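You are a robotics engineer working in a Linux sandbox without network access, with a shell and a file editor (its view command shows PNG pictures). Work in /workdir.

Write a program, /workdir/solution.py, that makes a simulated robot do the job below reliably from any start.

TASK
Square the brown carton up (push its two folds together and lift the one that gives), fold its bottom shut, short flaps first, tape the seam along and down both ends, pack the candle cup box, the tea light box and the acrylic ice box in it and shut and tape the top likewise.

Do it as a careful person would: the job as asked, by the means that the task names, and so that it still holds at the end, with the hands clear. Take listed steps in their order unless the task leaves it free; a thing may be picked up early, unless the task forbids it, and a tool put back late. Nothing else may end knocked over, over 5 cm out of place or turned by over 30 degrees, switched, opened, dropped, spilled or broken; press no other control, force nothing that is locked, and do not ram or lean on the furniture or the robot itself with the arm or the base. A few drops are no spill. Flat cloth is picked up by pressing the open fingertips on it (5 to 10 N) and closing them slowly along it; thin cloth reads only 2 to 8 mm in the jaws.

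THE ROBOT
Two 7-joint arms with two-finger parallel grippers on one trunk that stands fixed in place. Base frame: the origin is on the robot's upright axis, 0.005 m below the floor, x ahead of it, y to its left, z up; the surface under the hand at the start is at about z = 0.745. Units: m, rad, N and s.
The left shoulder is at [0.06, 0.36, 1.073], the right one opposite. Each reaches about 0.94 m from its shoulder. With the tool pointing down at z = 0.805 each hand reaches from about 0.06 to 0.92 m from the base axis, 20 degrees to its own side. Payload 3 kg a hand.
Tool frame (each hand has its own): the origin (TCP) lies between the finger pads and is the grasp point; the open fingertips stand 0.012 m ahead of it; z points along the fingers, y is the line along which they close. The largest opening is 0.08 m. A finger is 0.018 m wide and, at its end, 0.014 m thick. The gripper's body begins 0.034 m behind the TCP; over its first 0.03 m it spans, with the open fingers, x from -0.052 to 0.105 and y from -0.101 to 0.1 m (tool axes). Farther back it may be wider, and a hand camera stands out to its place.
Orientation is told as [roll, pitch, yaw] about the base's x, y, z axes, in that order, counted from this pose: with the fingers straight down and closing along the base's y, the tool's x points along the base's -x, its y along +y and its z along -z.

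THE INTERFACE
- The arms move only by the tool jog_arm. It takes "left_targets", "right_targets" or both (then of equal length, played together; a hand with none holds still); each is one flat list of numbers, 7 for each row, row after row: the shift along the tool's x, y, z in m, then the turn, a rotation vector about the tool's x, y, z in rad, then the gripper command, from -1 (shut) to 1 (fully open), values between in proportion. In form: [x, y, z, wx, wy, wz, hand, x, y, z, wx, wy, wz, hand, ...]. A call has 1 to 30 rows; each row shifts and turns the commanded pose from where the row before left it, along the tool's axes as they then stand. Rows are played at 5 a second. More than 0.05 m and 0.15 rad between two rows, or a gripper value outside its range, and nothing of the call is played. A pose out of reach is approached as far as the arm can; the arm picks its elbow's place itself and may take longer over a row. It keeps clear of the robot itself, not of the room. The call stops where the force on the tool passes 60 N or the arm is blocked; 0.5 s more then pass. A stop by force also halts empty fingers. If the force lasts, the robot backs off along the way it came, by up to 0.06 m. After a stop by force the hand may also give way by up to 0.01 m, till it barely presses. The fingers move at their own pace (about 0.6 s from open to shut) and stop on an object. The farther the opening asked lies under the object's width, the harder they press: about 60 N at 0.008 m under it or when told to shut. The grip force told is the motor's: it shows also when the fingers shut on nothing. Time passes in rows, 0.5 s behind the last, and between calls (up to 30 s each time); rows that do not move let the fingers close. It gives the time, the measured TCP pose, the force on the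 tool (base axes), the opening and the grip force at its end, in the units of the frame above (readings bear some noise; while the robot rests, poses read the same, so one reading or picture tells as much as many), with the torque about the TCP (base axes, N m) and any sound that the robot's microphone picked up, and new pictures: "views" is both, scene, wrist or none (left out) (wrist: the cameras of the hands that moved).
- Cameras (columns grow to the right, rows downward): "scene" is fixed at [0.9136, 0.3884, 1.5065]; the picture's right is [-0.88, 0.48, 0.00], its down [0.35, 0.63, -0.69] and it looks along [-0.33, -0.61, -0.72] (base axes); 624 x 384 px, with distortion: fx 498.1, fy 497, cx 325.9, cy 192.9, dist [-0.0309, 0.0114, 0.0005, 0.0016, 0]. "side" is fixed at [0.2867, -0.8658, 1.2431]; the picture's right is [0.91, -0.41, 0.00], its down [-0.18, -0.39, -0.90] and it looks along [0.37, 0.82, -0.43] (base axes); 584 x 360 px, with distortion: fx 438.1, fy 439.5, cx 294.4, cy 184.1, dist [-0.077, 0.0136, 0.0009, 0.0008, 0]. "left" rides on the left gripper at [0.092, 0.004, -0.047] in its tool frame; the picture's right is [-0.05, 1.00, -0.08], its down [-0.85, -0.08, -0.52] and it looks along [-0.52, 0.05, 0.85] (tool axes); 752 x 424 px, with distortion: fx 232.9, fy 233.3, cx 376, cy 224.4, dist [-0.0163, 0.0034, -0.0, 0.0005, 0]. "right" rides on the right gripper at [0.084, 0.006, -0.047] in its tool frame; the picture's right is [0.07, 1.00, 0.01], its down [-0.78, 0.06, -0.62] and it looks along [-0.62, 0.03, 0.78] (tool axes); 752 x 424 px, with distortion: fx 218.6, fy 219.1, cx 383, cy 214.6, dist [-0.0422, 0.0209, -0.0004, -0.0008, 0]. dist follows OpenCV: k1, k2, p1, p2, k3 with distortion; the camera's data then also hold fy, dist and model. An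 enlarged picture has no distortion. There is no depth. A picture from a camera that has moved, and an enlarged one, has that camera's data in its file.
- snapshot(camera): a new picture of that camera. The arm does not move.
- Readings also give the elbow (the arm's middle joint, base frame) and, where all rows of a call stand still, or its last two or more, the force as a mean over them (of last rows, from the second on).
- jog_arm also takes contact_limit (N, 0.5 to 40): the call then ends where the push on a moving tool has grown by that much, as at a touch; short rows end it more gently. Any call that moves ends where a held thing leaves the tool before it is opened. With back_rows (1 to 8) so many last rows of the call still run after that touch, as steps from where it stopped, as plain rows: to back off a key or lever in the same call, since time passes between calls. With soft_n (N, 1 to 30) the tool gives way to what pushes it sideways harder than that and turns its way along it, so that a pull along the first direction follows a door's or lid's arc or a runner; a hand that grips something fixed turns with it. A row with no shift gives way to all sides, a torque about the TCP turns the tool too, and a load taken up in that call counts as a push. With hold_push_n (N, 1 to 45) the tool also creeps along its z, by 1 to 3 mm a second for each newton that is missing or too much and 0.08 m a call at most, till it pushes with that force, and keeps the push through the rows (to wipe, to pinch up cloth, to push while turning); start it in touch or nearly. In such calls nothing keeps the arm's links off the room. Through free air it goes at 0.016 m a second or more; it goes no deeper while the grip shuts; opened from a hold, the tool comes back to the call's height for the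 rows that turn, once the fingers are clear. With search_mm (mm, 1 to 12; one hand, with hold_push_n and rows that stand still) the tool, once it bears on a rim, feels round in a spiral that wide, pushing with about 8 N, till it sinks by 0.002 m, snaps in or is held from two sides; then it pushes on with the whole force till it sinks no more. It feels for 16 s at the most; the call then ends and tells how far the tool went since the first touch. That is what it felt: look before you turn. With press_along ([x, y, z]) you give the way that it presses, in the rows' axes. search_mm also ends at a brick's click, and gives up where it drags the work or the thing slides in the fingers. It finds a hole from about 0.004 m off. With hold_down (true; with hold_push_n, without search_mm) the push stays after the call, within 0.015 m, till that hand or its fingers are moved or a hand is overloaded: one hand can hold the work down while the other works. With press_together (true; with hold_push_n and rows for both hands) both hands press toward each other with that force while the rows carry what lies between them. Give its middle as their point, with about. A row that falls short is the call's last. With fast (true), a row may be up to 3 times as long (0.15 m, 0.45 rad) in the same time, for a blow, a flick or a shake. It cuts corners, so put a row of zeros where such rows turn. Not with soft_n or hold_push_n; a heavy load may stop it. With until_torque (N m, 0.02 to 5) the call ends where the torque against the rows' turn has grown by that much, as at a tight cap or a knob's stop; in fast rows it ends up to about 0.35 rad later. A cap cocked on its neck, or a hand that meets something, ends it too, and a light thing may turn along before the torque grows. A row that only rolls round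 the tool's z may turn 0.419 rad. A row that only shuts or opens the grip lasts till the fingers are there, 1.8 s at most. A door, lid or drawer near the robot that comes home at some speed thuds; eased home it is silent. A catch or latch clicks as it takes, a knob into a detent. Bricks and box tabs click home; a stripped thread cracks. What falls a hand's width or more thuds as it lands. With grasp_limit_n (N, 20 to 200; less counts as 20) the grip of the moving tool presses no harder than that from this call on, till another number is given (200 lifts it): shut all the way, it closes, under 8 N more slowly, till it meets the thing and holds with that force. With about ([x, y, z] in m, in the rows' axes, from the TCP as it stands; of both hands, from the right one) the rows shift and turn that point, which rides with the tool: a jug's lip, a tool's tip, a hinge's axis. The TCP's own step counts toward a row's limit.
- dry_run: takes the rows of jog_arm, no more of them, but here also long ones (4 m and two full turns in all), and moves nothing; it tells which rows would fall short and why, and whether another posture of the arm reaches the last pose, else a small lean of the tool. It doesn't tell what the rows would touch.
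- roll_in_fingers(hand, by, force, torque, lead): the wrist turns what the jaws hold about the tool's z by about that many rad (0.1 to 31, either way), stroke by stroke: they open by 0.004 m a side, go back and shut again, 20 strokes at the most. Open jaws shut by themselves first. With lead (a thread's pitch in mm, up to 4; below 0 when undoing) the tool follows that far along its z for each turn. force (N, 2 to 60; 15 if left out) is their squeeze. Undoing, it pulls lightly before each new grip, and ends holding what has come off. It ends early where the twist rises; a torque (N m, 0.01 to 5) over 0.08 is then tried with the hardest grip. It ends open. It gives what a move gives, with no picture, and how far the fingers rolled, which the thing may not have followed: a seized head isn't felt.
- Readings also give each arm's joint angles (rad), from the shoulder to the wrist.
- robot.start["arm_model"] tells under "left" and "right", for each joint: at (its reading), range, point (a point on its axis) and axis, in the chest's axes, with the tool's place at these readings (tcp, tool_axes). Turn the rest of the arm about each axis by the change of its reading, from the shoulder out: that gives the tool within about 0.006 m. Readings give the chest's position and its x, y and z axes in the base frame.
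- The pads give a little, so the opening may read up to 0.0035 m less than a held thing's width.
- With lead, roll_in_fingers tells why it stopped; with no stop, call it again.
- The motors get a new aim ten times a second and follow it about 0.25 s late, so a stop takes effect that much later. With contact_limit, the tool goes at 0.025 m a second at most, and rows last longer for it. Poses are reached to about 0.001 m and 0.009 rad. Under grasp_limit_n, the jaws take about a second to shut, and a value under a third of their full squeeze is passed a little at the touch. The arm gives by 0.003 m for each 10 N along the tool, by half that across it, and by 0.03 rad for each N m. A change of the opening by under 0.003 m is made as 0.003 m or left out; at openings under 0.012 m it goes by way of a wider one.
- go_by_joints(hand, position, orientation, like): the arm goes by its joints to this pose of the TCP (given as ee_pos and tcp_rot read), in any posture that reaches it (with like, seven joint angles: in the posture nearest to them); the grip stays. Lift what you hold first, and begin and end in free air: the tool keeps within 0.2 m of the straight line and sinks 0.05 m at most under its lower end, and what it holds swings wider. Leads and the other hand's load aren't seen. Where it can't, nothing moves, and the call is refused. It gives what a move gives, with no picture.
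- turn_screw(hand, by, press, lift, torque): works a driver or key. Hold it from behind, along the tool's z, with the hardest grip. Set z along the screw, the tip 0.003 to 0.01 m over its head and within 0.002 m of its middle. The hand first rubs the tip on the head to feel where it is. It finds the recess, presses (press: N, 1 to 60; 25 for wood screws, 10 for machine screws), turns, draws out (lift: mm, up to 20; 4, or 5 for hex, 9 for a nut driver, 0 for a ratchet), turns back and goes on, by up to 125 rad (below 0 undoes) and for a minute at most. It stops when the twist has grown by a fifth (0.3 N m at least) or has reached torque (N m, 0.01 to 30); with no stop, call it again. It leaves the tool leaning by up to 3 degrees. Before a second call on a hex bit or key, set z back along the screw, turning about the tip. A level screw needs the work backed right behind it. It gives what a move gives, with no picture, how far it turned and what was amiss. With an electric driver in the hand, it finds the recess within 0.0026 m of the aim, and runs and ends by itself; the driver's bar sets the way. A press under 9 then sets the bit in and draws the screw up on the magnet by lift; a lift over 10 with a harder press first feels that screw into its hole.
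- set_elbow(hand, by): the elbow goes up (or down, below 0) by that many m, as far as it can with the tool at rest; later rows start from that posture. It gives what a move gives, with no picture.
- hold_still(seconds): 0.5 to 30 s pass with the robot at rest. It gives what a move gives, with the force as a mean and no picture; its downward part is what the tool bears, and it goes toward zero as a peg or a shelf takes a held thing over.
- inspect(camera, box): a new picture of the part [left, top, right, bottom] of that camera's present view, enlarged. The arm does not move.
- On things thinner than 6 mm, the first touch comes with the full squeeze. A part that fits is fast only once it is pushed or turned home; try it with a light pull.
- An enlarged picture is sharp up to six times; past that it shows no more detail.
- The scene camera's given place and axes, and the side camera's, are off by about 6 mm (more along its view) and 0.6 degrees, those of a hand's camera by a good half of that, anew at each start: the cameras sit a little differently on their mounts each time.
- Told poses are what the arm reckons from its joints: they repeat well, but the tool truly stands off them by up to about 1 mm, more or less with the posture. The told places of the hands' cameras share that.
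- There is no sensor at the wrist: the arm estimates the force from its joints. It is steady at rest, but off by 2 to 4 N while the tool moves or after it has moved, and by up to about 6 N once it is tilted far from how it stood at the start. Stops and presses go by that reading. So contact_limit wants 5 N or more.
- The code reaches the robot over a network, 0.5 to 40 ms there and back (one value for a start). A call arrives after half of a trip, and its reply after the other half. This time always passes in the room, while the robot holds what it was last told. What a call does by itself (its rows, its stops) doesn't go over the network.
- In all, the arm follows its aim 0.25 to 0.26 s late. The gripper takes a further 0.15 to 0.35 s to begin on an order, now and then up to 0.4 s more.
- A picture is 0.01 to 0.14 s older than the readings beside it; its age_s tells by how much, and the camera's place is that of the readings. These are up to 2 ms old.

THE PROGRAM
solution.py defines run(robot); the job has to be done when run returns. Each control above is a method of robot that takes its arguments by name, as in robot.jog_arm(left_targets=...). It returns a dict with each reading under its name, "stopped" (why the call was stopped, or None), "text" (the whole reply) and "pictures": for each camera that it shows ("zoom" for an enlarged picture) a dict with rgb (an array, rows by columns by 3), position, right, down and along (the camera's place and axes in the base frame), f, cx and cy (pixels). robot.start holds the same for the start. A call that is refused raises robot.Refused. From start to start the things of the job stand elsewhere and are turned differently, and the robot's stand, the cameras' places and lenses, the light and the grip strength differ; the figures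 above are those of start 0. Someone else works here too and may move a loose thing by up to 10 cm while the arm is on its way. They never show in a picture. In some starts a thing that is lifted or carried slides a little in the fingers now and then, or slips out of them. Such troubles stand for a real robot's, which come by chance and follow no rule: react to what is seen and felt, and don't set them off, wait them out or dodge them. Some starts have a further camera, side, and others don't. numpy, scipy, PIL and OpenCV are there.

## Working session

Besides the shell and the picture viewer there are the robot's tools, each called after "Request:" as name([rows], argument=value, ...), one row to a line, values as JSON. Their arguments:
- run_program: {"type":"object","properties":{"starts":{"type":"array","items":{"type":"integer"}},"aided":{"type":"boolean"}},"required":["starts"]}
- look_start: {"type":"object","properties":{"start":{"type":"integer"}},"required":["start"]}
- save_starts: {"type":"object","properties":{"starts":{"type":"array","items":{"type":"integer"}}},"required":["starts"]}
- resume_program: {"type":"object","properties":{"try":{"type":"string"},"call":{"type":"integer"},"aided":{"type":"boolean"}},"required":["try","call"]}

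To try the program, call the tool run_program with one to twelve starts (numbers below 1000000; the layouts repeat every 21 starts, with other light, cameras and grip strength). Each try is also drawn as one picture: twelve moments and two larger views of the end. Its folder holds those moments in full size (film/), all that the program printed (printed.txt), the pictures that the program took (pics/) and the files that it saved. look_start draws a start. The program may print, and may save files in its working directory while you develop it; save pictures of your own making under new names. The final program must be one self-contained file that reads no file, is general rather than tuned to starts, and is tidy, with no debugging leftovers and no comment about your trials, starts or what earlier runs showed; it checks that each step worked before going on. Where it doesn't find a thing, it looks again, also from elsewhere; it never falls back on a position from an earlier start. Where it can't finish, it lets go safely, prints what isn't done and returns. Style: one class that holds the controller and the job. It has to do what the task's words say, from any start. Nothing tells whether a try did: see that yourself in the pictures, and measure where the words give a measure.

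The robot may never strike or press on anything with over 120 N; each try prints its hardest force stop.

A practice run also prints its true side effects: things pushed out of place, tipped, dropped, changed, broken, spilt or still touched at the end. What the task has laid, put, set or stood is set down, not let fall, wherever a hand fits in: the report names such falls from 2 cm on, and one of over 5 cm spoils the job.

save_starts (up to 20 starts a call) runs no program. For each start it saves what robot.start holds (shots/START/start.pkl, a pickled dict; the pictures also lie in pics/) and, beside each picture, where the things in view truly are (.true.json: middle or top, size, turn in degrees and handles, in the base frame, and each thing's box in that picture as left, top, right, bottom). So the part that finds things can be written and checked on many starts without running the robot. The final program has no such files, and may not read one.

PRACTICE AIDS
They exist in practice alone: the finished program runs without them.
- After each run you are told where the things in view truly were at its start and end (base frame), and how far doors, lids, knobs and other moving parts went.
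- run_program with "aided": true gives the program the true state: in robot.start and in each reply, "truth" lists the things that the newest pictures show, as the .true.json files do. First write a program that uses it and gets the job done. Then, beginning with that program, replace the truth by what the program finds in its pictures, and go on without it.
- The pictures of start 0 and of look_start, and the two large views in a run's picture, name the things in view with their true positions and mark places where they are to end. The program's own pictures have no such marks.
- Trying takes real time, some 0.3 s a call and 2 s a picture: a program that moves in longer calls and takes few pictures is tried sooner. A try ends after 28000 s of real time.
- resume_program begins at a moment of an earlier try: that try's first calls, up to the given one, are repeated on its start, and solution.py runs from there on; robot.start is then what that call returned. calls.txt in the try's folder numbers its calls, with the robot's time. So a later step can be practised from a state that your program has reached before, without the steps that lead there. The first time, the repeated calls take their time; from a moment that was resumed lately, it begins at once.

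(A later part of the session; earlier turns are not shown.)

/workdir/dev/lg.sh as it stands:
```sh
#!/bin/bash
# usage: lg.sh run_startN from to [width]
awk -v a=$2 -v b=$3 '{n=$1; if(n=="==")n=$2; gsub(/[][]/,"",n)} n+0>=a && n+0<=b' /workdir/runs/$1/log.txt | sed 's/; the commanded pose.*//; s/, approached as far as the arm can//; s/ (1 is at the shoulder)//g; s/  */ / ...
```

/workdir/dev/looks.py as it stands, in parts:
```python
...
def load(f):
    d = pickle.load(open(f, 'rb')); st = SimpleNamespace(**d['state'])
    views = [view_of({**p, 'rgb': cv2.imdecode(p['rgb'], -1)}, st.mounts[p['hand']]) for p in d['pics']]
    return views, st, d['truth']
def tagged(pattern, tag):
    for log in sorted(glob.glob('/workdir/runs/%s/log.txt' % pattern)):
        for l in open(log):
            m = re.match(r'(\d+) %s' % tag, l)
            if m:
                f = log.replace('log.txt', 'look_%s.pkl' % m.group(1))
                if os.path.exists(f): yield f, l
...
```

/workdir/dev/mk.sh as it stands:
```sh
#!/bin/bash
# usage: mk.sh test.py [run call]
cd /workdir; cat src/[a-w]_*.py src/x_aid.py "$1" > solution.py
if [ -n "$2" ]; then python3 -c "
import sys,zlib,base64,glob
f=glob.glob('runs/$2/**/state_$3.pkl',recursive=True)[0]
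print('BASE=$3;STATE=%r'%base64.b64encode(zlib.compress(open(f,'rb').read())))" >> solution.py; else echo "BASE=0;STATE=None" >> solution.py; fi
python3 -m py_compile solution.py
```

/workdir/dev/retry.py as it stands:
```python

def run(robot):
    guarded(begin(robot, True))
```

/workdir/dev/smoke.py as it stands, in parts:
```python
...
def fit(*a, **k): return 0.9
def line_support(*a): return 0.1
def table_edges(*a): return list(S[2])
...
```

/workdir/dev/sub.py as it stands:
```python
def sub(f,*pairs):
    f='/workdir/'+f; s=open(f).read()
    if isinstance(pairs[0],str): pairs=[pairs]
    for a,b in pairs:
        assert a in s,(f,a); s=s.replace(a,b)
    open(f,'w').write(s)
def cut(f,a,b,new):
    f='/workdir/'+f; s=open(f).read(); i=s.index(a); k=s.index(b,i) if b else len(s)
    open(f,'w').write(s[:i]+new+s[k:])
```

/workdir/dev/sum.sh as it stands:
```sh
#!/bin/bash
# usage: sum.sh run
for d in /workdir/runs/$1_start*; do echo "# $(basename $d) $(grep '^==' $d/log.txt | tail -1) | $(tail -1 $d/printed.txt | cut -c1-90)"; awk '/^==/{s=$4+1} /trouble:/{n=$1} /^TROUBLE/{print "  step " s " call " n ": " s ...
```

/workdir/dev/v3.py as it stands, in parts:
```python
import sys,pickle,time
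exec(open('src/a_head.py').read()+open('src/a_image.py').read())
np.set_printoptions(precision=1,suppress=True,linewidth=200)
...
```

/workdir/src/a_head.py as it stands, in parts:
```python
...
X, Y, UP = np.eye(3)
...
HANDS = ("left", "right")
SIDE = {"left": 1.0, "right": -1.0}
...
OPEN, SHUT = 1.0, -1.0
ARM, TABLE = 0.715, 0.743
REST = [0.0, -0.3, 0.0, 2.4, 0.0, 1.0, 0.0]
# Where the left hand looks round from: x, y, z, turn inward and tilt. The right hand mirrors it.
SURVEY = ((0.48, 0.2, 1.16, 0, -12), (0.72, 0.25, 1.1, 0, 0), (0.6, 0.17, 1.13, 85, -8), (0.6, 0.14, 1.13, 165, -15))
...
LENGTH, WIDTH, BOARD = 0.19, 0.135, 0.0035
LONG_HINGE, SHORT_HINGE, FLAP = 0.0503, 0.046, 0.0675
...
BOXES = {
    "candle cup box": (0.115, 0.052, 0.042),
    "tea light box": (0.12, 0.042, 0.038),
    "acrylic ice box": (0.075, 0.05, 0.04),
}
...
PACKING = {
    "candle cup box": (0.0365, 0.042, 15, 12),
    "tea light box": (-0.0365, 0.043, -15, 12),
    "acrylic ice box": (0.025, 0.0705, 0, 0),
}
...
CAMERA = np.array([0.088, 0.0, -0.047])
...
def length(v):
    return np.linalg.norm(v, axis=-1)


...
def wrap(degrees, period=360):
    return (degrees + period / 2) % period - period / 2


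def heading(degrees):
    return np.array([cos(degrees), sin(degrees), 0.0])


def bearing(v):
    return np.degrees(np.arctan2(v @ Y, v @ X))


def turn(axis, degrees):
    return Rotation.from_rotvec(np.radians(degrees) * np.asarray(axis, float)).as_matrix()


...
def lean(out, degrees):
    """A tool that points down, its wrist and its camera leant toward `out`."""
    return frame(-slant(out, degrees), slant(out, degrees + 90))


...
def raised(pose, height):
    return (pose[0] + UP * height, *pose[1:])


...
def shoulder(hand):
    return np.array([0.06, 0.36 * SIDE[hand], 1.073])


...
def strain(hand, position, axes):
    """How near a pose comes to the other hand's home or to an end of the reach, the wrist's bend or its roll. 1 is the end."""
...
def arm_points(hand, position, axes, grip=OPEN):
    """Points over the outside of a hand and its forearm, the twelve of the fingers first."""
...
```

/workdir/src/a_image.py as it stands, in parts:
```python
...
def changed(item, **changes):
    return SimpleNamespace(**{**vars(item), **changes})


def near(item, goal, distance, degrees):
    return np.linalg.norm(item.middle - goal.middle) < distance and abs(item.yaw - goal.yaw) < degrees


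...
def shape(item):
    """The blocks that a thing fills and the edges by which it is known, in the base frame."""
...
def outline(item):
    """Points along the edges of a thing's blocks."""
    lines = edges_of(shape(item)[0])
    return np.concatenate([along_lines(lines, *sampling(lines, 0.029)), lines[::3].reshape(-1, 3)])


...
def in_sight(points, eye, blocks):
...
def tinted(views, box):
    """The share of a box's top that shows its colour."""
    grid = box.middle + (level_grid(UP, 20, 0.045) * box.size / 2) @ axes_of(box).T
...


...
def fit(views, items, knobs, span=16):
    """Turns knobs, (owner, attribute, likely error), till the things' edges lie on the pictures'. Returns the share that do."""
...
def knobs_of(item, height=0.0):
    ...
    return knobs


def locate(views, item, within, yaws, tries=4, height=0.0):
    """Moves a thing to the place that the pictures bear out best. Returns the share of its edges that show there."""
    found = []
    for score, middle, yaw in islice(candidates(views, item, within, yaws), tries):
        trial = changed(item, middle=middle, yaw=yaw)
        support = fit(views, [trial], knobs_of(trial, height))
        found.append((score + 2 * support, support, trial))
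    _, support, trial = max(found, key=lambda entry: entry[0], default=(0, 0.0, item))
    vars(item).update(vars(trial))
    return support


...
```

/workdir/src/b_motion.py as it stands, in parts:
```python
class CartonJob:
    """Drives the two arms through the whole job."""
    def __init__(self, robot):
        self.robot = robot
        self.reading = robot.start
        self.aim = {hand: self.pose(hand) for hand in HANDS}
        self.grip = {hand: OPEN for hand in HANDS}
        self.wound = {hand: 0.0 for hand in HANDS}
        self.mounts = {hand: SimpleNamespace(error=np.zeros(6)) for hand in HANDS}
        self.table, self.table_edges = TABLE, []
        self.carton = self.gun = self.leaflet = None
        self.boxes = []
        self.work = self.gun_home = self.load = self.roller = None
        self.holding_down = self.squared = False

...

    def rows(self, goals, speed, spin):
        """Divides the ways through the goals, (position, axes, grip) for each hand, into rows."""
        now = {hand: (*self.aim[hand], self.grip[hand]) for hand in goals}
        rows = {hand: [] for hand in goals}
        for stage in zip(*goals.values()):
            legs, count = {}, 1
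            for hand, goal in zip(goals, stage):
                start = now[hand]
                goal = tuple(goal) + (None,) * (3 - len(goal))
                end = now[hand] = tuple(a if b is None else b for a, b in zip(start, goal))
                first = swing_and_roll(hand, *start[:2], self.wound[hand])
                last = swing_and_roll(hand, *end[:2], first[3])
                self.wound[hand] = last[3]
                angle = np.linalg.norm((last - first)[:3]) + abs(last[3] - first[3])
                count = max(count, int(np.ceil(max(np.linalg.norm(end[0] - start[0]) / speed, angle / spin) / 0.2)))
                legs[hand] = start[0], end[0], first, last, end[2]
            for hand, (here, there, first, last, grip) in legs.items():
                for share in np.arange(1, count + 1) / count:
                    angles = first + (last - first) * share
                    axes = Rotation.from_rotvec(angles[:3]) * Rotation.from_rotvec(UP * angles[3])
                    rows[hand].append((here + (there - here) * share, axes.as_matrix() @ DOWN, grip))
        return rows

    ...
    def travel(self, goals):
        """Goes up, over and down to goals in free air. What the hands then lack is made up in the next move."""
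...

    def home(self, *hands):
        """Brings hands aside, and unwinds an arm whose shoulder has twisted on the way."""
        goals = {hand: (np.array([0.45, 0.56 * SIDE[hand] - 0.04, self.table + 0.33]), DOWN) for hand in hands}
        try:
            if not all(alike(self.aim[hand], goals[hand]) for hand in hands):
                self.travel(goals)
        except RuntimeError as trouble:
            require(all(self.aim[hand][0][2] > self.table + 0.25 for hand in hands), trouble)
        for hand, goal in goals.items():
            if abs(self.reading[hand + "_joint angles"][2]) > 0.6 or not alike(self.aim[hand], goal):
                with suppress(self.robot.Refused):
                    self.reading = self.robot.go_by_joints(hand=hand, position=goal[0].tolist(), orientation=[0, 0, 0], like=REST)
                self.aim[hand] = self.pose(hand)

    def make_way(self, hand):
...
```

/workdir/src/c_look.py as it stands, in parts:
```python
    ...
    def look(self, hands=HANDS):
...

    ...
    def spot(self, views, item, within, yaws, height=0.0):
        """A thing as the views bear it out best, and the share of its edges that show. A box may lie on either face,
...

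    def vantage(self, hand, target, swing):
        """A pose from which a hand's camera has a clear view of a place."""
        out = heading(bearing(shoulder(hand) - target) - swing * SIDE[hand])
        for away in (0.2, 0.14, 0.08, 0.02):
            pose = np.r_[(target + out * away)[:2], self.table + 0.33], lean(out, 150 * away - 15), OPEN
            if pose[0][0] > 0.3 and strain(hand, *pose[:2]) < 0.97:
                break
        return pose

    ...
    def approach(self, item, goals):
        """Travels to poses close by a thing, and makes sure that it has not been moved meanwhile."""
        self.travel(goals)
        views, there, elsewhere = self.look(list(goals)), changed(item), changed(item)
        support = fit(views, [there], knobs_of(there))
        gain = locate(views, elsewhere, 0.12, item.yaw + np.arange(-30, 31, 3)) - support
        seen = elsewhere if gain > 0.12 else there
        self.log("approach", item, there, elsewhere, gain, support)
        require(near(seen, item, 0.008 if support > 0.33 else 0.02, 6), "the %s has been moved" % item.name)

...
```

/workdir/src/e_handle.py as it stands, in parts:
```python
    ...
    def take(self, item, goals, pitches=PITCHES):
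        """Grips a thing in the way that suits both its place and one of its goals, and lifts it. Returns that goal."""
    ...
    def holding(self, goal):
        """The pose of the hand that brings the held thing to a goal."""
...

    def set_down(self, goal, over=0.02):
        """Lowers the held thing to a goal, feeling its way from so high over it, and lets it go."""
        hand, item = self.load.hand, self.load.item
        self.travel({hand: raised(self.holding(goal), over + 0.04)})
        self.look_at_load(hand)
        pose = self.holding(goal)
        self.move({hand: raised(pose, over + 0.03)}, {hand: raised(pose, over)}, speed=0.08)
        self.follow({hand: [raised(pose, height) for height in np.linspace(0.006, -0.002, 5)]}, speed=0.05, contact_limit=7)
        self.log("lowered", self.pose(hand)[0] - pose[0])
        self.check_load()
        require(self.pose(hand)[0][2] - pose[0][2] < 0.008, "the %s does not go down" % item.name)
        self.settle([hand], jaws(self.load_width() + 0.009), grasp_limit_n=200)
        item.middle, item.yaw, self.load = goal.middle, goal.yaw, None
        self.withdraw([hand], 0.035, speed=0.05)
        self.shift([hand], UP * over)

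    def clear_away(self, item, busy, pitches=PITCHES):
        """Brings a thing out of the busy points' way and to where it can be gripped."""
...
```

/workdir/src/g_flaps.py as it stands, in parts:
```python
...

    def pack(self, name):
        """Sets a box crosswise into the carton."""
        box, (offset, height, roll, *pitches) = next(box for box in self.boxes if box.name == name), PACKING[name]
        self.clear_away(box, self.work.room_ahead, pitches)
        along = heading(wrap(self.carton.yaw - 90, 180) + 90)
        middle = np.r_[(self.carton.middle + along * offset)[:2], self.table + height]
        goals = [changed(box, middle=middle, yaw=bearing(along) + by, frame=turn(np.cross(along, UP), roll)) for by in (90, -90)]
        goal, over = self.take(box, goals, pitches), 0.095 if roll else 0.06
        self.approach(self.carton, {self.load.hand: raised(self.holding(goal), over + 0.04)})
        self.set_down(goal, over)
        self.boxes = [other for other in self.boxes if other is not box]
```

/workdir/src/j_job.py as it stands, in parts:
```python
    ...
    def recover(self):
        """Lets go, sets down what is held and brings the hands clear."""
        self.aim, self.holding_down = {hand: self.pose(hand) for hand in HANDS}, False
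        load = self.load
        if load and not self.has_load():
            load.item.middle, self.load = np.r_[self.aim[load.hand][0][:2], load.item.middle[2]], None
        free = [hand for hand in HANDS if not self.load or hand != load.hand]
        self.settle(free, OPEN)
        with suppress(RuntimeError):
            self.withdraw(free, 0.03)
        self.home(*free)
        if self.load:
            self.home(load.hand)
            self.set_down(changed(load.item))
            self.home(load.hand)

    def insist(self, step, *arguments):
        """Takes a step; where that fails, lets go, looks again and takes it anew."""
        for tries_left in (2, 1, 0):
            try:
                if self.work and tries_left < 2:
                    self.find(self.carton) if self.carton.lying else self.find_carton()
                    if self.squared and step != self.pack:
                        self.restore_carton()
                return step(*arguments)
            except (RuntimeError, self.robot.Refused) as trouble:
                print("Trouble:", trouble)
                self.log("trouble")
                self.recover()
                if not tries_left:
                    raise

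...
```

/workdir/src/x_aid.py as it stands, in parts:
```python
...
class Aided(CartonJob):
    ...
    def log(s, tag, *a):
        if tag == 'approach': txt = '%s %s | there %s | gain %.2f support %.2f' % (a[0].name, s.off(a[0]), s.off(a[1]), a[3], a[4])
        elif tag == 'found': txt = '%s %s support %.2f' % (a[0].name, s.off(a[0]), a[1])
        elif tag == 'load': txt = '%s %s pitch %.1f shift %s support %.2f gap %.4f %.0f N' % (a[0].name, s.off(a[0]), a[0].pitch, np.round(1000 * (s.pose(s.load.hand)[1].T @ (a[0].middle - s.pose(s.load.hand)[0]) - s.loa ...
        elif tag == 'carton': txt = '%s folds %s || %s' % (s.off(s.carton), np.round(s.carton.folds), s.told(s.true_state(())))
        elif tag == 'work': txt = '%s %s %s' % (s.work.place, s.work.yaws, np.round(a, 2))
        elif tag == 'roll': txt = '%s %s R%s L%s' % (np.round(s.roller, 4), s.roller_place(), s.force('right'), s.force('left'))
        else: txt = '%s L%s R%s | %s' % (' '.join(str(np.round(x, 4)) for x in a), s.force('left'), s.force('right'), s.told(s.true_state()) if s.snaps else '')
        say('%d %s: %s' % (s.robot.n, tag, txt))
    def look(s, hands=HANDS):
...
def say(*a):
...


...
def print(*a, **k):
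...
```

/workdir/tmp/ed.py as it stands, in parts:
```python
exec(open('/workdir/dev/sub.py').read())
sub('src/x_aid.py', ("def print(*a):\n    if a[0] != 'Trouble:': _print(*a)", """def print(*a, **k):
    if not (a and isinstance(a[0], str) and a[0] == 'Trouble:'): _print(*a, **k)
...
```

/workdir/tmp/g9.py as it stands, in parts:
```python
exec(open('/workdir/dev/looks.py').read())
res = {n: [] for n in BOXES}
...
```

```bash
cd /workdir && cat > tmp/e.py <<'EOF'
import sys; sys.path.insert(0,'/workdir/dev')
from sub import *
sub('src/a_image.py', '''        support = fit(views, [trial], knobs_of(trial, height))
''', '''        support = fit(views, [trial], knobs_of(trial, height))
        support -= 0.3 * (item.name in BOXES and tinted(views, trial) < 0.3)
''')
cut('src/c_look.py', '    def vantage(', '        support = fit(views, [there]', '''    def vantage(self, hand, item, swing):
        """A pose from which a hand's camera sees a thing, past the carton if that stands before it."""
        out, options = heading(bearing(shoulder(hand) - item.middle) - swing * SIDE[hand]), []
        screens = [] if item is self.carton else shape(self.carton)[0]
        for away in (0.2, 0.14, 0.08, 0.02, -0.04):
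            position, axes = np.r_[(item.middle + out * away)[:2], self.table + 0.33], lean(out, 150 * away - 15)
            beyond = max(strain(hand, position, axes) - 0.97, 0.3 - position[0], 0)
            seen = in_sight(outline(item), position + axes @ CAMERA, screens).mean()
            options.append((1000 * beyond - seen - 2 * away, (position, axes, OPEN)))
        return min(options, key=first)[1]

    def look_from(self, goals):
        """Travels to poses, by way of home where an empty arm has twisted, and looks with those hands."""
        self.home(*(hand for hand in goals if self.twist(hand) > 0.8 and not self.load))
        self.travel(goals)
        return self.look(list(goals))

    def find(self, item):
        """Looks where a thing is now, from other places too if need be. Returns the views that show it."""
        hands = sorted(HANDS, key=lambda hand: length(shoulder(hand) - item.middle))
        if item is not self.carton or item.lying:
            hands.pop()
            self.make_way(*hands)
        for swing, within in ((15, 0.22), (45, 0.3), (-10, 0.36)):
            views = self.look_from({hand: self.vantage(hand, item, swing) for hand in hands})
            seen, support = self.spot(views, item, within, item.yaw + np.arange(-90, 90, 3))
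            self.log("found", seen, support)
            if support > (0.35 if item is self.carton else 0.5) - 0.08 * near(seen, item, 0.03, 10):
                vars(item).update(vars(seen))
                return views
        raise RuntimeError("the %s is not to be seen" % item.name)

    def approach(self, item, goals):
        """Travels to poses close by a thing, and makes sure that it has not been moved meanwhile."""
        views, there, elsewhere = self.look_from(goals), changed(item), changed(item)
''')
sub('src/b_motion.py', ('''    def rows(self''', '''    def twist(self, hand):
        return abs(self.reading[hand + "_joint angles"][2])

    def rows(self'''), ('''abs(self.reading[hand + "_joint angles"][2]) > 0.6''', 'self.twist(hand) > 0.6'),
 ('self.load = self.roller = None', 'self.load = self.slipped = self.roller = None'))
cut('src/g_flaps.py', '    def pack(', None, '''    def shows_inside(self, box):
        views, carton = self.find(self.carton), self.carton
        return tinted(views, changed(box, middle=carton.middle, yaw=carton.yaw, size=(LENGTH, WIDTH, 2 * SHORT_HINGE))) > 0.08

    def set_in(self, box):
        """Sets a box crosswise into the carton, at any depth that lets the flaps shut."""
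        offset, height, roll, *pitches = PACKING[box.name]
        self.clear_away(box, self.work.room_ahead, pitches)
        along = heading(wrap(self.carton.yaw - 90, 180) + 90)
        middle = np.r_[(self.carton.middle + along * offset)[:2], self.table + height]
        goals = [changed(box, middle=middle, yaw=bearing(along) + by, frame=turn(np.cross(along, UP), roll)) for by in (90, -90)]
        goal, over = self.take(box, goals, pitches), 0.095 if roll else 0.06
        self.approach(self.carton, {self.load.hand: raised(self.holding(goal), over + 0.04)})
        self.set_down(goal, over, slack=0.08 - height)

    def pack(self, name):
        """Packs a box, unless it has slipped from the fingers into the carton."""
        box = next(box for box in self.boxes if box.name == name)
        if box is not self.slipped or not self.shows_inside(box):
            self.set_in(box)
        self.boxes = [other for other in self.boxes if other is not box]

''')
sub('src/e_handle.py', ('def set_down(self, goal, over=0.02):', 'def set_down(self, goal, over=0.02, slack=0.008):'), ('pose[0][2] < 0.008, "the %s does', 'pose[0][2] < slack, "the %s does'))
sub('src/j_job.py', ('''            load.item.middle, self.load = np.r_[self.aim[load.hand][0][:2], load.item.middle[2]], None
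''', '''            self.load, self.slipped = None, load.item
            load.item.middle = np.r_[self.aim[load.hand][0][:2], load.item.middle[2]]
'''), ('for tries_left in (2, 1, 0):', 'for attempt in range(1, ATTEMPTS + 1):'), ('tries_left < 2', 'attempt > 1'), ('if not tries_left:', 'if attempt == ATTEMPTS:'))
sub('src/a_head.py', 'ARM, TABLE = 0.715, 0.743\n', 'ARM, TABLE = 0.715, 0.743\nATTEMPTS = 5\n')
sub('src/x_aid.py', "say('%d %s: %s' % (s.robot.n, tag, txt))", "say('%d %s: %s' % (s.robot.n, tag, txt), *['twist %s %.2f' % (h, s.twist(h)) for h in HANDS if s.twist(h) > 0.6 and tag in ('found', 'approach', 'trouble')])")
EOF
python3 tmp/e.py; cat > tmp/v.py <<'EOF'
exec(open('/workdir/dev/looks.py').read())
def old(self, hand, target, swing):
    out = heading(bearing(shoulder(hand) - target) - swing * SIDE[hand])
    for away in (0.2, 0.14, 0.08, 0.02):
        pose = np.r_[(target + out * away)[:2], self.table + 0.33], lean(out, 150 * away - 15), OPEN
        if pose[0][0] > 0.3 and strain(hand, *pose[:2]) < 0.97:
            break
    return pose
n=0; gaps=[]
for f, l in list(tagged('08[0-2]_start*', 'found')) + list(tagged('07[6-8]_start15', 'found')):
    j = CartonJob.__new__(CartonJob); j.__dict__.update(pickle.load(open(f, 'rb'))['state'])
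    item = next(i for i in [j.carton, j.gun, *j.boxes] if i.name in l)
    hands = sorted(HANDS, key=lambda hand: length(shoulder(hand) - item.middle))
    if item is not j.carton or item.lying: hands.pop()
    else:
        gaps.append([np.min(length(arm_points('left', *j.vantage('left', item, s))[:, None] - arm_points('right', *j.vantage('right', item, s)))) for s in (15, 45, -10)])
    for h in hands:
        a, b = old(j, h, item.middle, 15), j.vantage(h, item, 15); n += 1
        vis = lambda p: in_sight(outline(item), p[0] + p[1] @ CAMERA, [] if item is j.carton else shape(j.carton)[0]).mean()
        st = [round(float(strain(h, *j.vantage(h, item, s)[:2])), 2) for s in (15, 45, -10)]
        if length(a[0] - b[0]) > 0.001 or max(st) > 0.98: print(f[14:], item.name, h, 'away %.2f -> %.2f vis %.2f -> %.2f' % (length((a[0] - item.middle)[:2]), length((b[0] - item.middle)[:2]), vis(a), vis(b)), st)
print(n, np.min(gaps, axis=0))
EOF
OMP_NUM_THREADS=1 python3 tmp/v.py | tail -50
```

```text
080_start6/look_190.pkl tape gun right away 0.20 -> 0.20 vis 1.00 -> 1.00 [0.89, 1.01, 0.88]
082_start19/look_281.pkl candle cup box right away 0.02 -> 0.04 vis 1.00 -> 1.00 [0.76, 0.72, 0.8]
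082_start29/look_82.pkl tape gun right away 0.20 -> 0.20 vis 1.00 -> 1.00 [0.92, 1.03, 0.91]
082_start29/look_585.pkl tape gun right away 0.20 -> 0.20 vis 1.00 -> 1.00 [0.89, 1.0, 0.88]
082_start7/look_397.pkl acrylic ice box right away 0.20 -> 0.08 vis 0.00 -> 0.47 [0.94, 0.96, 0.94]
082_start9/look_96.pkl tape gun right away 0.20 -> 0.20 vis 1.00 -> 1.00 [0.87, 0.99, 0.86]
076_start15/look_196.pkl acrylic ice box right away 0.20 -> 0.08 vis 0.03 -> 0.97 [0.93, 0.8, 0.92]
076_start15/look_198.pkl acrylic ice box right away 0.20 -> 0.08 vis 0.03 -> 0.97 [0.93, 0.8, 0.92]
076_start15/look_208.pkl acrylic ice box right away 0.20 -> 0.08 vis 0.03 -> 0.97 [0.93, 0.8, 0.92]
076_start15/look_210.pkl acrylic ice box right away 0.20 -> 0.08 vis 0.03 -> 0.97 [0.93, 0.8, 0.92]
076_start15/look_220.pkl acrylic ice box right away 0.20 -> 0.08 vis 0.03 -> 0.97 [0.93, 0.8, 0.92]
076_start15/look_222.pkl acrylic ice box right away 0.20 -> 0.08 vis 0.03 -> 0.97 [0.93, 0.8, 0.92]
078_start15/look_370.pkl acrylic ice box right away 0.20 -> 0.08 vis 0.09 -> 0.72 [0.93, 0.87, 0.92]
078_start15/look_372.pkl acrylic ice box right away 0.20 -> 0.08 vis 0.09 -> 0.72 [0.93, 0.87, 0.92]
550 [0.0999 0.2737 0.0002]
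```

```bash
cd /workdir && cat > tmp/e.py <<'EOF'
import sys; sys.path.insert(0,'/workdir/dev')
from sub import *
sub('src/c_look.py', ('''    def vantage(self, hand, item, swing):
        """A pose from which a hand's camera sees a thing, past the carton if that stands before it."""''', '''    def vantage(self, hand, item, swing, distance):
        """A pose from which a hand's camera sees a thing, past the carton if that stands before it."""'''),
 ('for away in (0.2, 0.14, 0.08, 0.02, -0.04):', 'for away in np.linspace(-0.04, 0.26, 6):'),
 ('seen - 2 * away,', 'seen + 2 * abs(away - distance),'),
 ('''        if item is not self.carton or item.lying:
            hands.pop()
            self.make_way(*hands)
        for swing, within in ((15, 0.22), (45, 0.3), (-10, 0.36)):
            views = self.look_from({hand: self.vantage(hand, item, swing) for hand in hands})
''', '''        looks = [(15, 0.2, 0.22), (45, 0.2, 0.3)]
        if item is not self.carton or item.lying:
            hands, looks = hands[:1], [*looks, (15, -0.04, 0.3)]
            self.make_way(*hands)
        for swing, distance, within in looks:
            views = self.look_from({hand: self.vantage(hand, item, swing, distance) for hand in hands})
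'''))
sub('dev/smoke.py', 'def line_support(', 'def tinted(*a): return 0.9\ndef line_support(')
EOF
python3 tmp/e.py; dev/mk.sh dev/retry.py && OMP_NUM_THREADS=1 python3 dev/smoke.py 7 && dev/mk.sh dev/retry.py 082_start7 394
```

```text
The carton is packed, shut and taped.
495 calls
```

Request:
resume_program(try="082_start7", call=394, aided=true)

```text
start 7: the program ran to its end; ended at 1470 s after 205 calls; force stops 0; side effects: none; picture: runs/083_start7/film.png
truly, at the start (base frame, m): brown carton middle [0.714, -0.282, 0.748], turned -66.0 degrees; candle cup box middle [0.505, -0.096, 0.767], turned 165.0 degrees; brown carton inside top [0.673, -0.299, 0.817], turned -66.0 degrees; tea light box middle [0.653, -0.095, 0.765], turned -59.0 degrees; acrylic ice box middle [0.788, -0.052, 0.766], turned 101.0 degrees; brown carton front bottom flap middle [0.636, -0.316, 0.748], turned to 0.0 degrees (shut 90.0, open 0.0); brown carton left bottom flap middle [0.628, -0.289, 0.754], turned to 0.0 degrees (shut 90.0, open 0.0); brown carton back bottom flap middle [0.689, -0.439, 0.757], turned to 0.0 degrees (shut 90.0, open 0.0); brown carton right bottom flap middle [0.704, -0.463, 0.751], turned to -0.0 degrees (shut 90.0, open 0.0); brown carton left wall middle [0.703, -0.256, 0.754], turned to 2.0 degrees (shut 90.0, open 0.0); brown carton back wall middle [0.767, -0.405, 0.757], turned to 178.0 degrees (shut 90.0, open 0.0); brown carton right wall middle [0.778, -0.431, 0.751], turned to 2.0 degrees (shut 90.0, open 0.0); brown carton left top flap middle [0.777, -0.224, 0.754], turned to 0.0 degrees (shut 90.0, open 0.0); brown carton front top flap middle [0.792, -0.248, 0.748], turned to 0.0 degrees (shut 90.0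, open 0.0); brown carton back top flap middle [0.845, -0.371, 0.757], turned to 0.0 degrees (shut 90.0, open 0.0); brown carton right top flap middle [0.853, -0.398, 0.751], turned to -0.0 degrees (shut 90.0, open 0.0)
truly, at the end (base frame, m): brown carton middle [0.632, -0.2, 0.799], turned 180.0 degrees; tea light box middle [0.747, -0.295, 0.765], turned -139.0 degrees
truly, parts that move: brown carton front bottom flap turns from 90 (shut) to 0 (open) degrees: 0 at the start, -0.1 to 90.2 on the way, 90 at the end; brown carton left bottom flap turns from 90 (shut) to 0 (open) degrees: 0 at the start, -27.1 to 114.5 on the way, 89.7 at the end; brown carton back bottom flap turns from 90 (shut) to 0 (open) degrees: 0 at the start, -27.5 to 90.3 on the way, 90 at the end; brown carton right bottom flap turns from 90 (shut) to 0 (open) degrees: -0 at the start, -23.1 to 114.7 on the way, 89.7 at the end; brown carton left wall turns from 90 (shut) to 0 (open) degrees: 2 at the start, 2 to 134.2 on the way, 87.1 at the end; brown carton back wall turns from 90 (shut) to 0 (open) degrees: 178 at the start, 45.8 to 178 on the way, 92.9 at the end; brown carton right wall turns from 90 (shut) to 0 (open) degrees: 2 at the start, 2 to 134.2 on the way, 87.1 at the end; brown carton left top flap turns from 90 (shut) to 0 (open) degrees: 0 at the start, -55.2 to 90.5 on the way, 89.6 at the end
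The carton is packed, shut and taped.
```

```bash
cd /workdir && dev/lg.sh 082_start7 335 400 200; echo; dev/lg.sh 083_start7 394 520 200 | grep -v roll:; dev/sum.sh 083
```

```text
335 found: carton off [ 1. -0. 1.] yaw -0.0 ang 93.3 support 0.62
335 carton: off [ 1. -0. 1.] yaw -0.0 ang 93.3 folds [-48. -51. -53. -50.] || th 87.1 bb=90 fb=90 lb=90 rb=90 bt=-51 ft=-51 lt=-51 rt=-52 mid [ 0.624 -0.128 0.799] yaw -89.9
== 335 step 16 splay t=880
339 found: candle cup box off [-0. 1. 1.] yaw -0.4 support 0.87
341 approach: candle cup box off [-0. 1. 1.] yaw -0.4 | there off [ 2. -3. 1.] yaw -0.8 | gain 0.00 support 0.50
346 load: candle cup box off [ 2. -1. 2.] yaw -0.6 pitch 0.2 shift [-2.8 -0. -0.9] support 0.53 gap 0.0506 16 N
 [348] ['stopped in row 6 (left hand)']
350 lowered: [-0.0004 -0.0005 0.0021] L[ 0.2 -1.7 2.2] R[-0.8 -0.7 -0.9] | th 87.1 bb=90 fb=90 lb=90 rb=90 bt=-51 ft=-51 lt=-51 mid [ 0.624 -0.128 0.799] yaw -89.9
356 approach: candle cup box off [2. 1. 1.] yaw -0.4 | there off [-2. 0. 1.] yaw -0.2 | gain -0.00 support 0.79
361 approach: carton off [ 1. -0. 1.] yaw -0.0 ang 93.3 | there off [-1. -3. 1.] yaw -0.3 ang 93.2 | gain 0.01 support 0.35
363 load: candle cup box off [-2. -1. 3.] yaw -0.1 pitch -0.2 shift [-4.3 0. 2.2] support 0.59 gap 0.0506 14 N
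367 lowered: [-0.0001 -0.0005 -0.0015] L[0.2 0.4 2.9] R[ 0.2 -1.5 0.1] | th 87.1 bb=90 fb=90 lb=90 rb=90 bt=-51 ft=-51 lt=-51 rt=-51 mid [ 0.624 -0.128 0.799] yaw -90.2
== 370 step 17 pack t=952
372 found: carton off [ 1. -0. 1.] yaw 0.0 ang 93.4 support 0.60
372 carton: off [ 0. -0. 1.] yaw 0.2 ang 93.2 folds [-48. -51. -52. -50.] || th 87.1 bb=90 fb=90 lb=90 rb=90 bt=-51 ft=-51 lt=-51 rt=-51 mid [ 0.624 -0.128 0.799] yaw -90.2
== 372 step 18 find_carton t=959
376 found: tea light box off [-1. -1. 1.] yaw 0.3 support 0.85
378 approach: tea light box off [-1. -1. 1.] yaw 0.3 | there off [-1. -1. 1.] yaw 0.3 | gain 0.00 support 0.89
383 approach: carton off [ 0. -0. 1.] yaw 0.2 ang 93.2 | there off [-0. 0. 1.] yaw 0.2 ang 92.7 | gain 0.00 support 0.43
385 load: tea light box off [ 1. -0. 1.] yaw -0.3 pitch 1.4 shift [-1.9 -0. 5.4] support 0.54 gap 0.0407 15 N
389 lowered: [-0.0001 0.0005 -0.0016] L[0.5 0.3 1.3] R[-1.5 -1.7 -1.4] | th 87.1 bb=90 fb=90 lb=90 rb=90 bt=-51 ft=-51 lt=-51 rt=-51 mid [ 0.624 -0.128 0.799] yaw -90.2
== 392 step 19 pack t=1004
394 found: carton off [0. 0. 1.] yaw 0.1 ang 93.2 support 0.59
394 carton: off [0. 0. 1.] yaw 0.1 ang 93.2 folds [-48. -51. -52. -48.] || th 87.1 bb=90 fb=90 lb=90 rb=90 bt=-51 ft=-51 lt=-51 rt=-51 mid [ 0.624 -0.128 0.799] yaw -90.2
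== 394 step 20 find_carton t=1009
397 found: acrylic ice box off [-192. -112. 6.] yaw 78.4 support 0.71
399 trouble: L[0.4 0.7 1. ] R[-0.6 -0.7 0.3] | th 87.1 bb=90 fb=90 lb=90 rb=90 bt=-51 ft=-51 lt=-51 rt=-51 mid [ 0.624 -0.128 0.799] yaw -90.2

 [396] ['right hand out of reach: row 6 (row 6: the arm is stretched; short by 0.011 m and 0.017 rad)'] [ 0. 0.8 0.1 0.6 0.1 1.9 -1.3]
398 trouble: L[ 1.2 -0.5 0.8] R[ 0.1 -2.4 1.2] | th 87.1 bt=-51 ft=-49 lt=-50 rt=-52 mid [ 0.626 -0.123 0.799] yaw -89.4
 [400] ['right hand out of reach: row 1 (row 1: the arm is stretched; short by 0.012 m and 0.0 rad)'] [ 0. 0.8 0.1 0.4 0.1 2. -1.3]
 [401] ['right hand out of reach: row 1 (row 1: the arm is stretched; short by 0.025 m and 0.0 rad)'] [ 0. 0.8 0.1 0.5 0.1 2. -1.3]
404 found: carton off [ 1. -0. 1.] yaw -0.1 ang 93.2 support 0.60
404 carton: off [ 1. -0. 1.] yaw -0.1 ang 93.2 folds [-48. -52. -52. -49.] || th 87.1 bb=90 fb=90 lb=90 rb=90 bt=-51 ft=-49 lt=-50 rt=-52 mid [ 0.626 -0.123 0.799] yaw -89.4
407 found: acrylic ice box off [-1. -1. 1.] yaw -0.1 support 0.34
409 found: acrylic ice box off [-0. -1. 1.] yaw -2.2 support 0.76
412 approach: carton off [ 1. -0. 1.] yaw -0.1 ang 93.2 | there off [ 1. -0. 1.] yaw -0.2 ang 93.1 | gain 0.00 support 0.49
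421 found: carton off [ 1. -0. 1.] yaw -0.1 ang 93.3 support 0.60
421 carton: off [ 1. -0. 1.] yaw -0.1 ang 93.3 folds [-47. -39. -52. -48.] || th 87.1 bb=90 fb=90 lb=90 rb=90 bt=-38 ft=-49 lt=-50 rt=-52 mid [ 0.542 -0.123 0.799] yaw -90.2
424 found: acrylic ice box off [-0. -1. 1.] yaw 0.8 support 0.81
426 approach: acrylic ice box off [-0. -1. 1.] yaw 0.8 | there off [-1. -0. 1.] yaw -0.4 | gain -0.00 support 0.72
431 approach: carton off [ 1. -0. 1.] yaw -0.1 ang 93.3 | there off [-0. 1. 1.] yaw -0.0 ang 93.0 | gain 0.00 support 0.50
433 load: acrylic ice box off [ 2. -0. -3.] yaw 0.7 pitch -1.0 shift [-2.2 0. 3.3] support 0.48 gap 0.0490 16 N
437 lowered: [-0.0003 0.0003 -0.003 ] L[ 1.1 -1.3 0.9] R[-1. -1.4 -1.7] | th 87.1 bb=90 fb=90 lb=90 rb=90 bt=-40 ft=-49 lt=-50 rt=-52 mid [ 0.542 -0.123 0.799] yaw -90.2
== 440 step 21 pack t=1101
442 found: carton off [ 1. -0. 1.] yaw -0.1 ang 93.3 support 0.59
442 carton: off [ 1. -0. 1.] yaw -0.1 ang 93.3 folds [-50. -41. -52. -48.] || th 87.1 bb=90 fb=90 lb=90 rb=90 bt=-40 ft=-49 lt=-50 rt=-52 mid [ 0.542 -0.123 0.799] yaw -90.2
== 442 step 22 find_carton t=1106
445 approach: carton off [ 1. -0. 1.] yaw -0.1 ang 93.3 | there off [ 1. -0. 1.] yaw -0.3 ang 93.1 | gain 0.00 support 0.47
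454 found: carton off [ 0. -0. 1.] yaw -0.1 ang 93.5 support 0.58
454 carton: off [ 0. -0. 1.] yaw -0.1 ang 93.5 folds [-48. -38. -52. -47.] || th 87.1 bb=90 fb=90 lb=90 rb=90 bt=-38 ft=-49 lt=-50 rt=-51 mid [ 0.63 -0.128 0.799] yaw -90.0
== 454 step 23 restore_carton t=1132
456 approach: carton off [ 0. -0. 1.] yaw -0.1 ang 93.5 | there off [-0. -1. 1.] yaw -0.7 ang 93.6 | gain 0.00 support 0.48
460 pushed: L[-1.5 -1.8 9.1] R[-1.7 2.5 8.7] | th 87.1 bb=90 fb=90 lb=90 rb=90 bt=-38 ft=-49 lt=90 rt=91 mid [ 0.631 -0.129 0.799] yaw -89.9
465 found: carton off [0. 0. 1.] yaw -0.0 ang 93.5 support 0.60
465 carton: off [0. 0. 1.] yaw -0.0 ang 93.5 folds [ 47. -38. 49. -47.] || th 87.1 fb=90 lb=90 rb=90 bt=-38 ft=-49 lt=47 rt=49 mid [ 0.63 -0.129 0.799] yaw -89.8
== 465 step 24 fold_short_flaps t=1163
467 approach: carton off [0. 0. 1.] yaw -0.0 ang 93.5 | there off [0. 1. 1.] yaw -1.0 ang 94.0 | gain 0.00 support 0.40
477 handed over: L[-1.2 -4.6 0.7] R[-1.1 -2.7 3.4] | th 87.1 fb=90 lb=90 rb=90 bt=-38 ft=52 lt=89 rt=85 mid [ 0.625 -0.129 0.799] yaw -89.9
482 found: carton off [-0. -0. 1.] yaw 0.2 ang 93.7 support 0.54
482 carton: off [-0. -0. 1.] yaw 0.2 ang 93.7 folds [ 85. -38. 85. 43.] || th 87.1 lb=90 rb=90 bt=-38 ft=43 lt=88 rt=83 mid [ 0.626 -0.129 0.799] yaw -89.9
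== 482 step 25 trap_short_flaps t=1206
485 approach: carton off [-0. -0. 1.] yaw 0.2 ang 93.7 | there off [ 1. -1. 1.] yaw -0.0 ang 92.7 | gain 0.00 support 0.47
497 found: carton off [-1. -0. 1.] yaw 0.9 ang 92.5 support 0.57
497 carton: off [-1. -0. 1.] yaw 0.9 ang 92.5 folds [ 85. -36. 85. 41.] || th 87.1 lb=90 bt=-38 ft=42 lt=88 rt=83 mid [ 0.625 -0.134 0.799] yaw -179.5
== 497 step 26 swivel t=1246
499 approach: carton off [-1. -0. 1.] yaw 0.9 ang 92.5 | there off [ 1. -1. 1.] yaw 0.1 ang 90.7 | gain 0.03 support 0.36
504 pushed: L[ 0.1 -2. 9.3] R[ 0.9 -1.8 11.8] | th 87.1 bb=90 bt=83 ft=90 lt=90 rt=90 mid [ 0.625 -0.131 0.799] yaw -178.6
510 found: carton off [-1. -0. 1.] yaw 0.4 ang 93.2 support 0.55
510 carton: off [-1. -0. 1.] yaw 0.4 ang 92.9 folds [85. 39. 85. 49.] || th 87.1 bt=39 ft=48 lt=88 rt=88 mid [ 0.625 -0.131 0.799] yaw -178.7
== 510 step 27 fold_last_flap t=1280
513 found: tape gun off [-0. -0. 1.] yaw 0.1 support 0.88
515 approach: tape gun off [-0. -0. 1.] yaw 0.1 | there off [-1. -1. 1.] yaw 0.0 | gain 0.00 support 0.59
# 083_start7 == 599 step 30 home t=1470 | The carton is packed, shut and taped.
  step  call 398: follow < travel < look_from < find < clear_away < set_in < pack a pose was out of reach
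```

View /workdir/runs/083_start7/film.png

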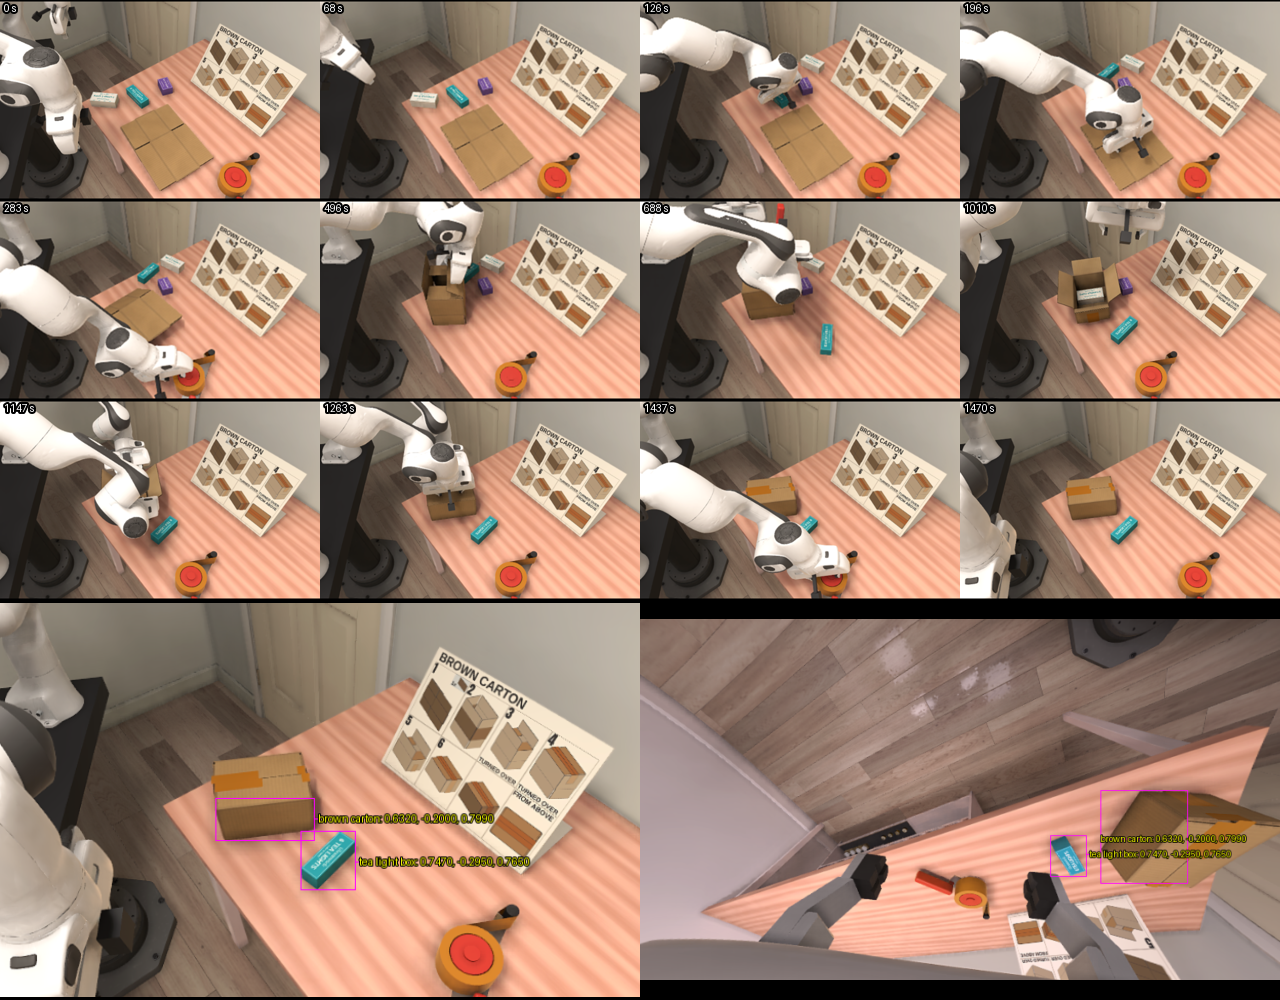

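```bash
cd /workdir && dev/mk.sh dev/retry.py && tail -1 solution.py | cut -c1-80
```

```text
BASE=0;STATE=None
```

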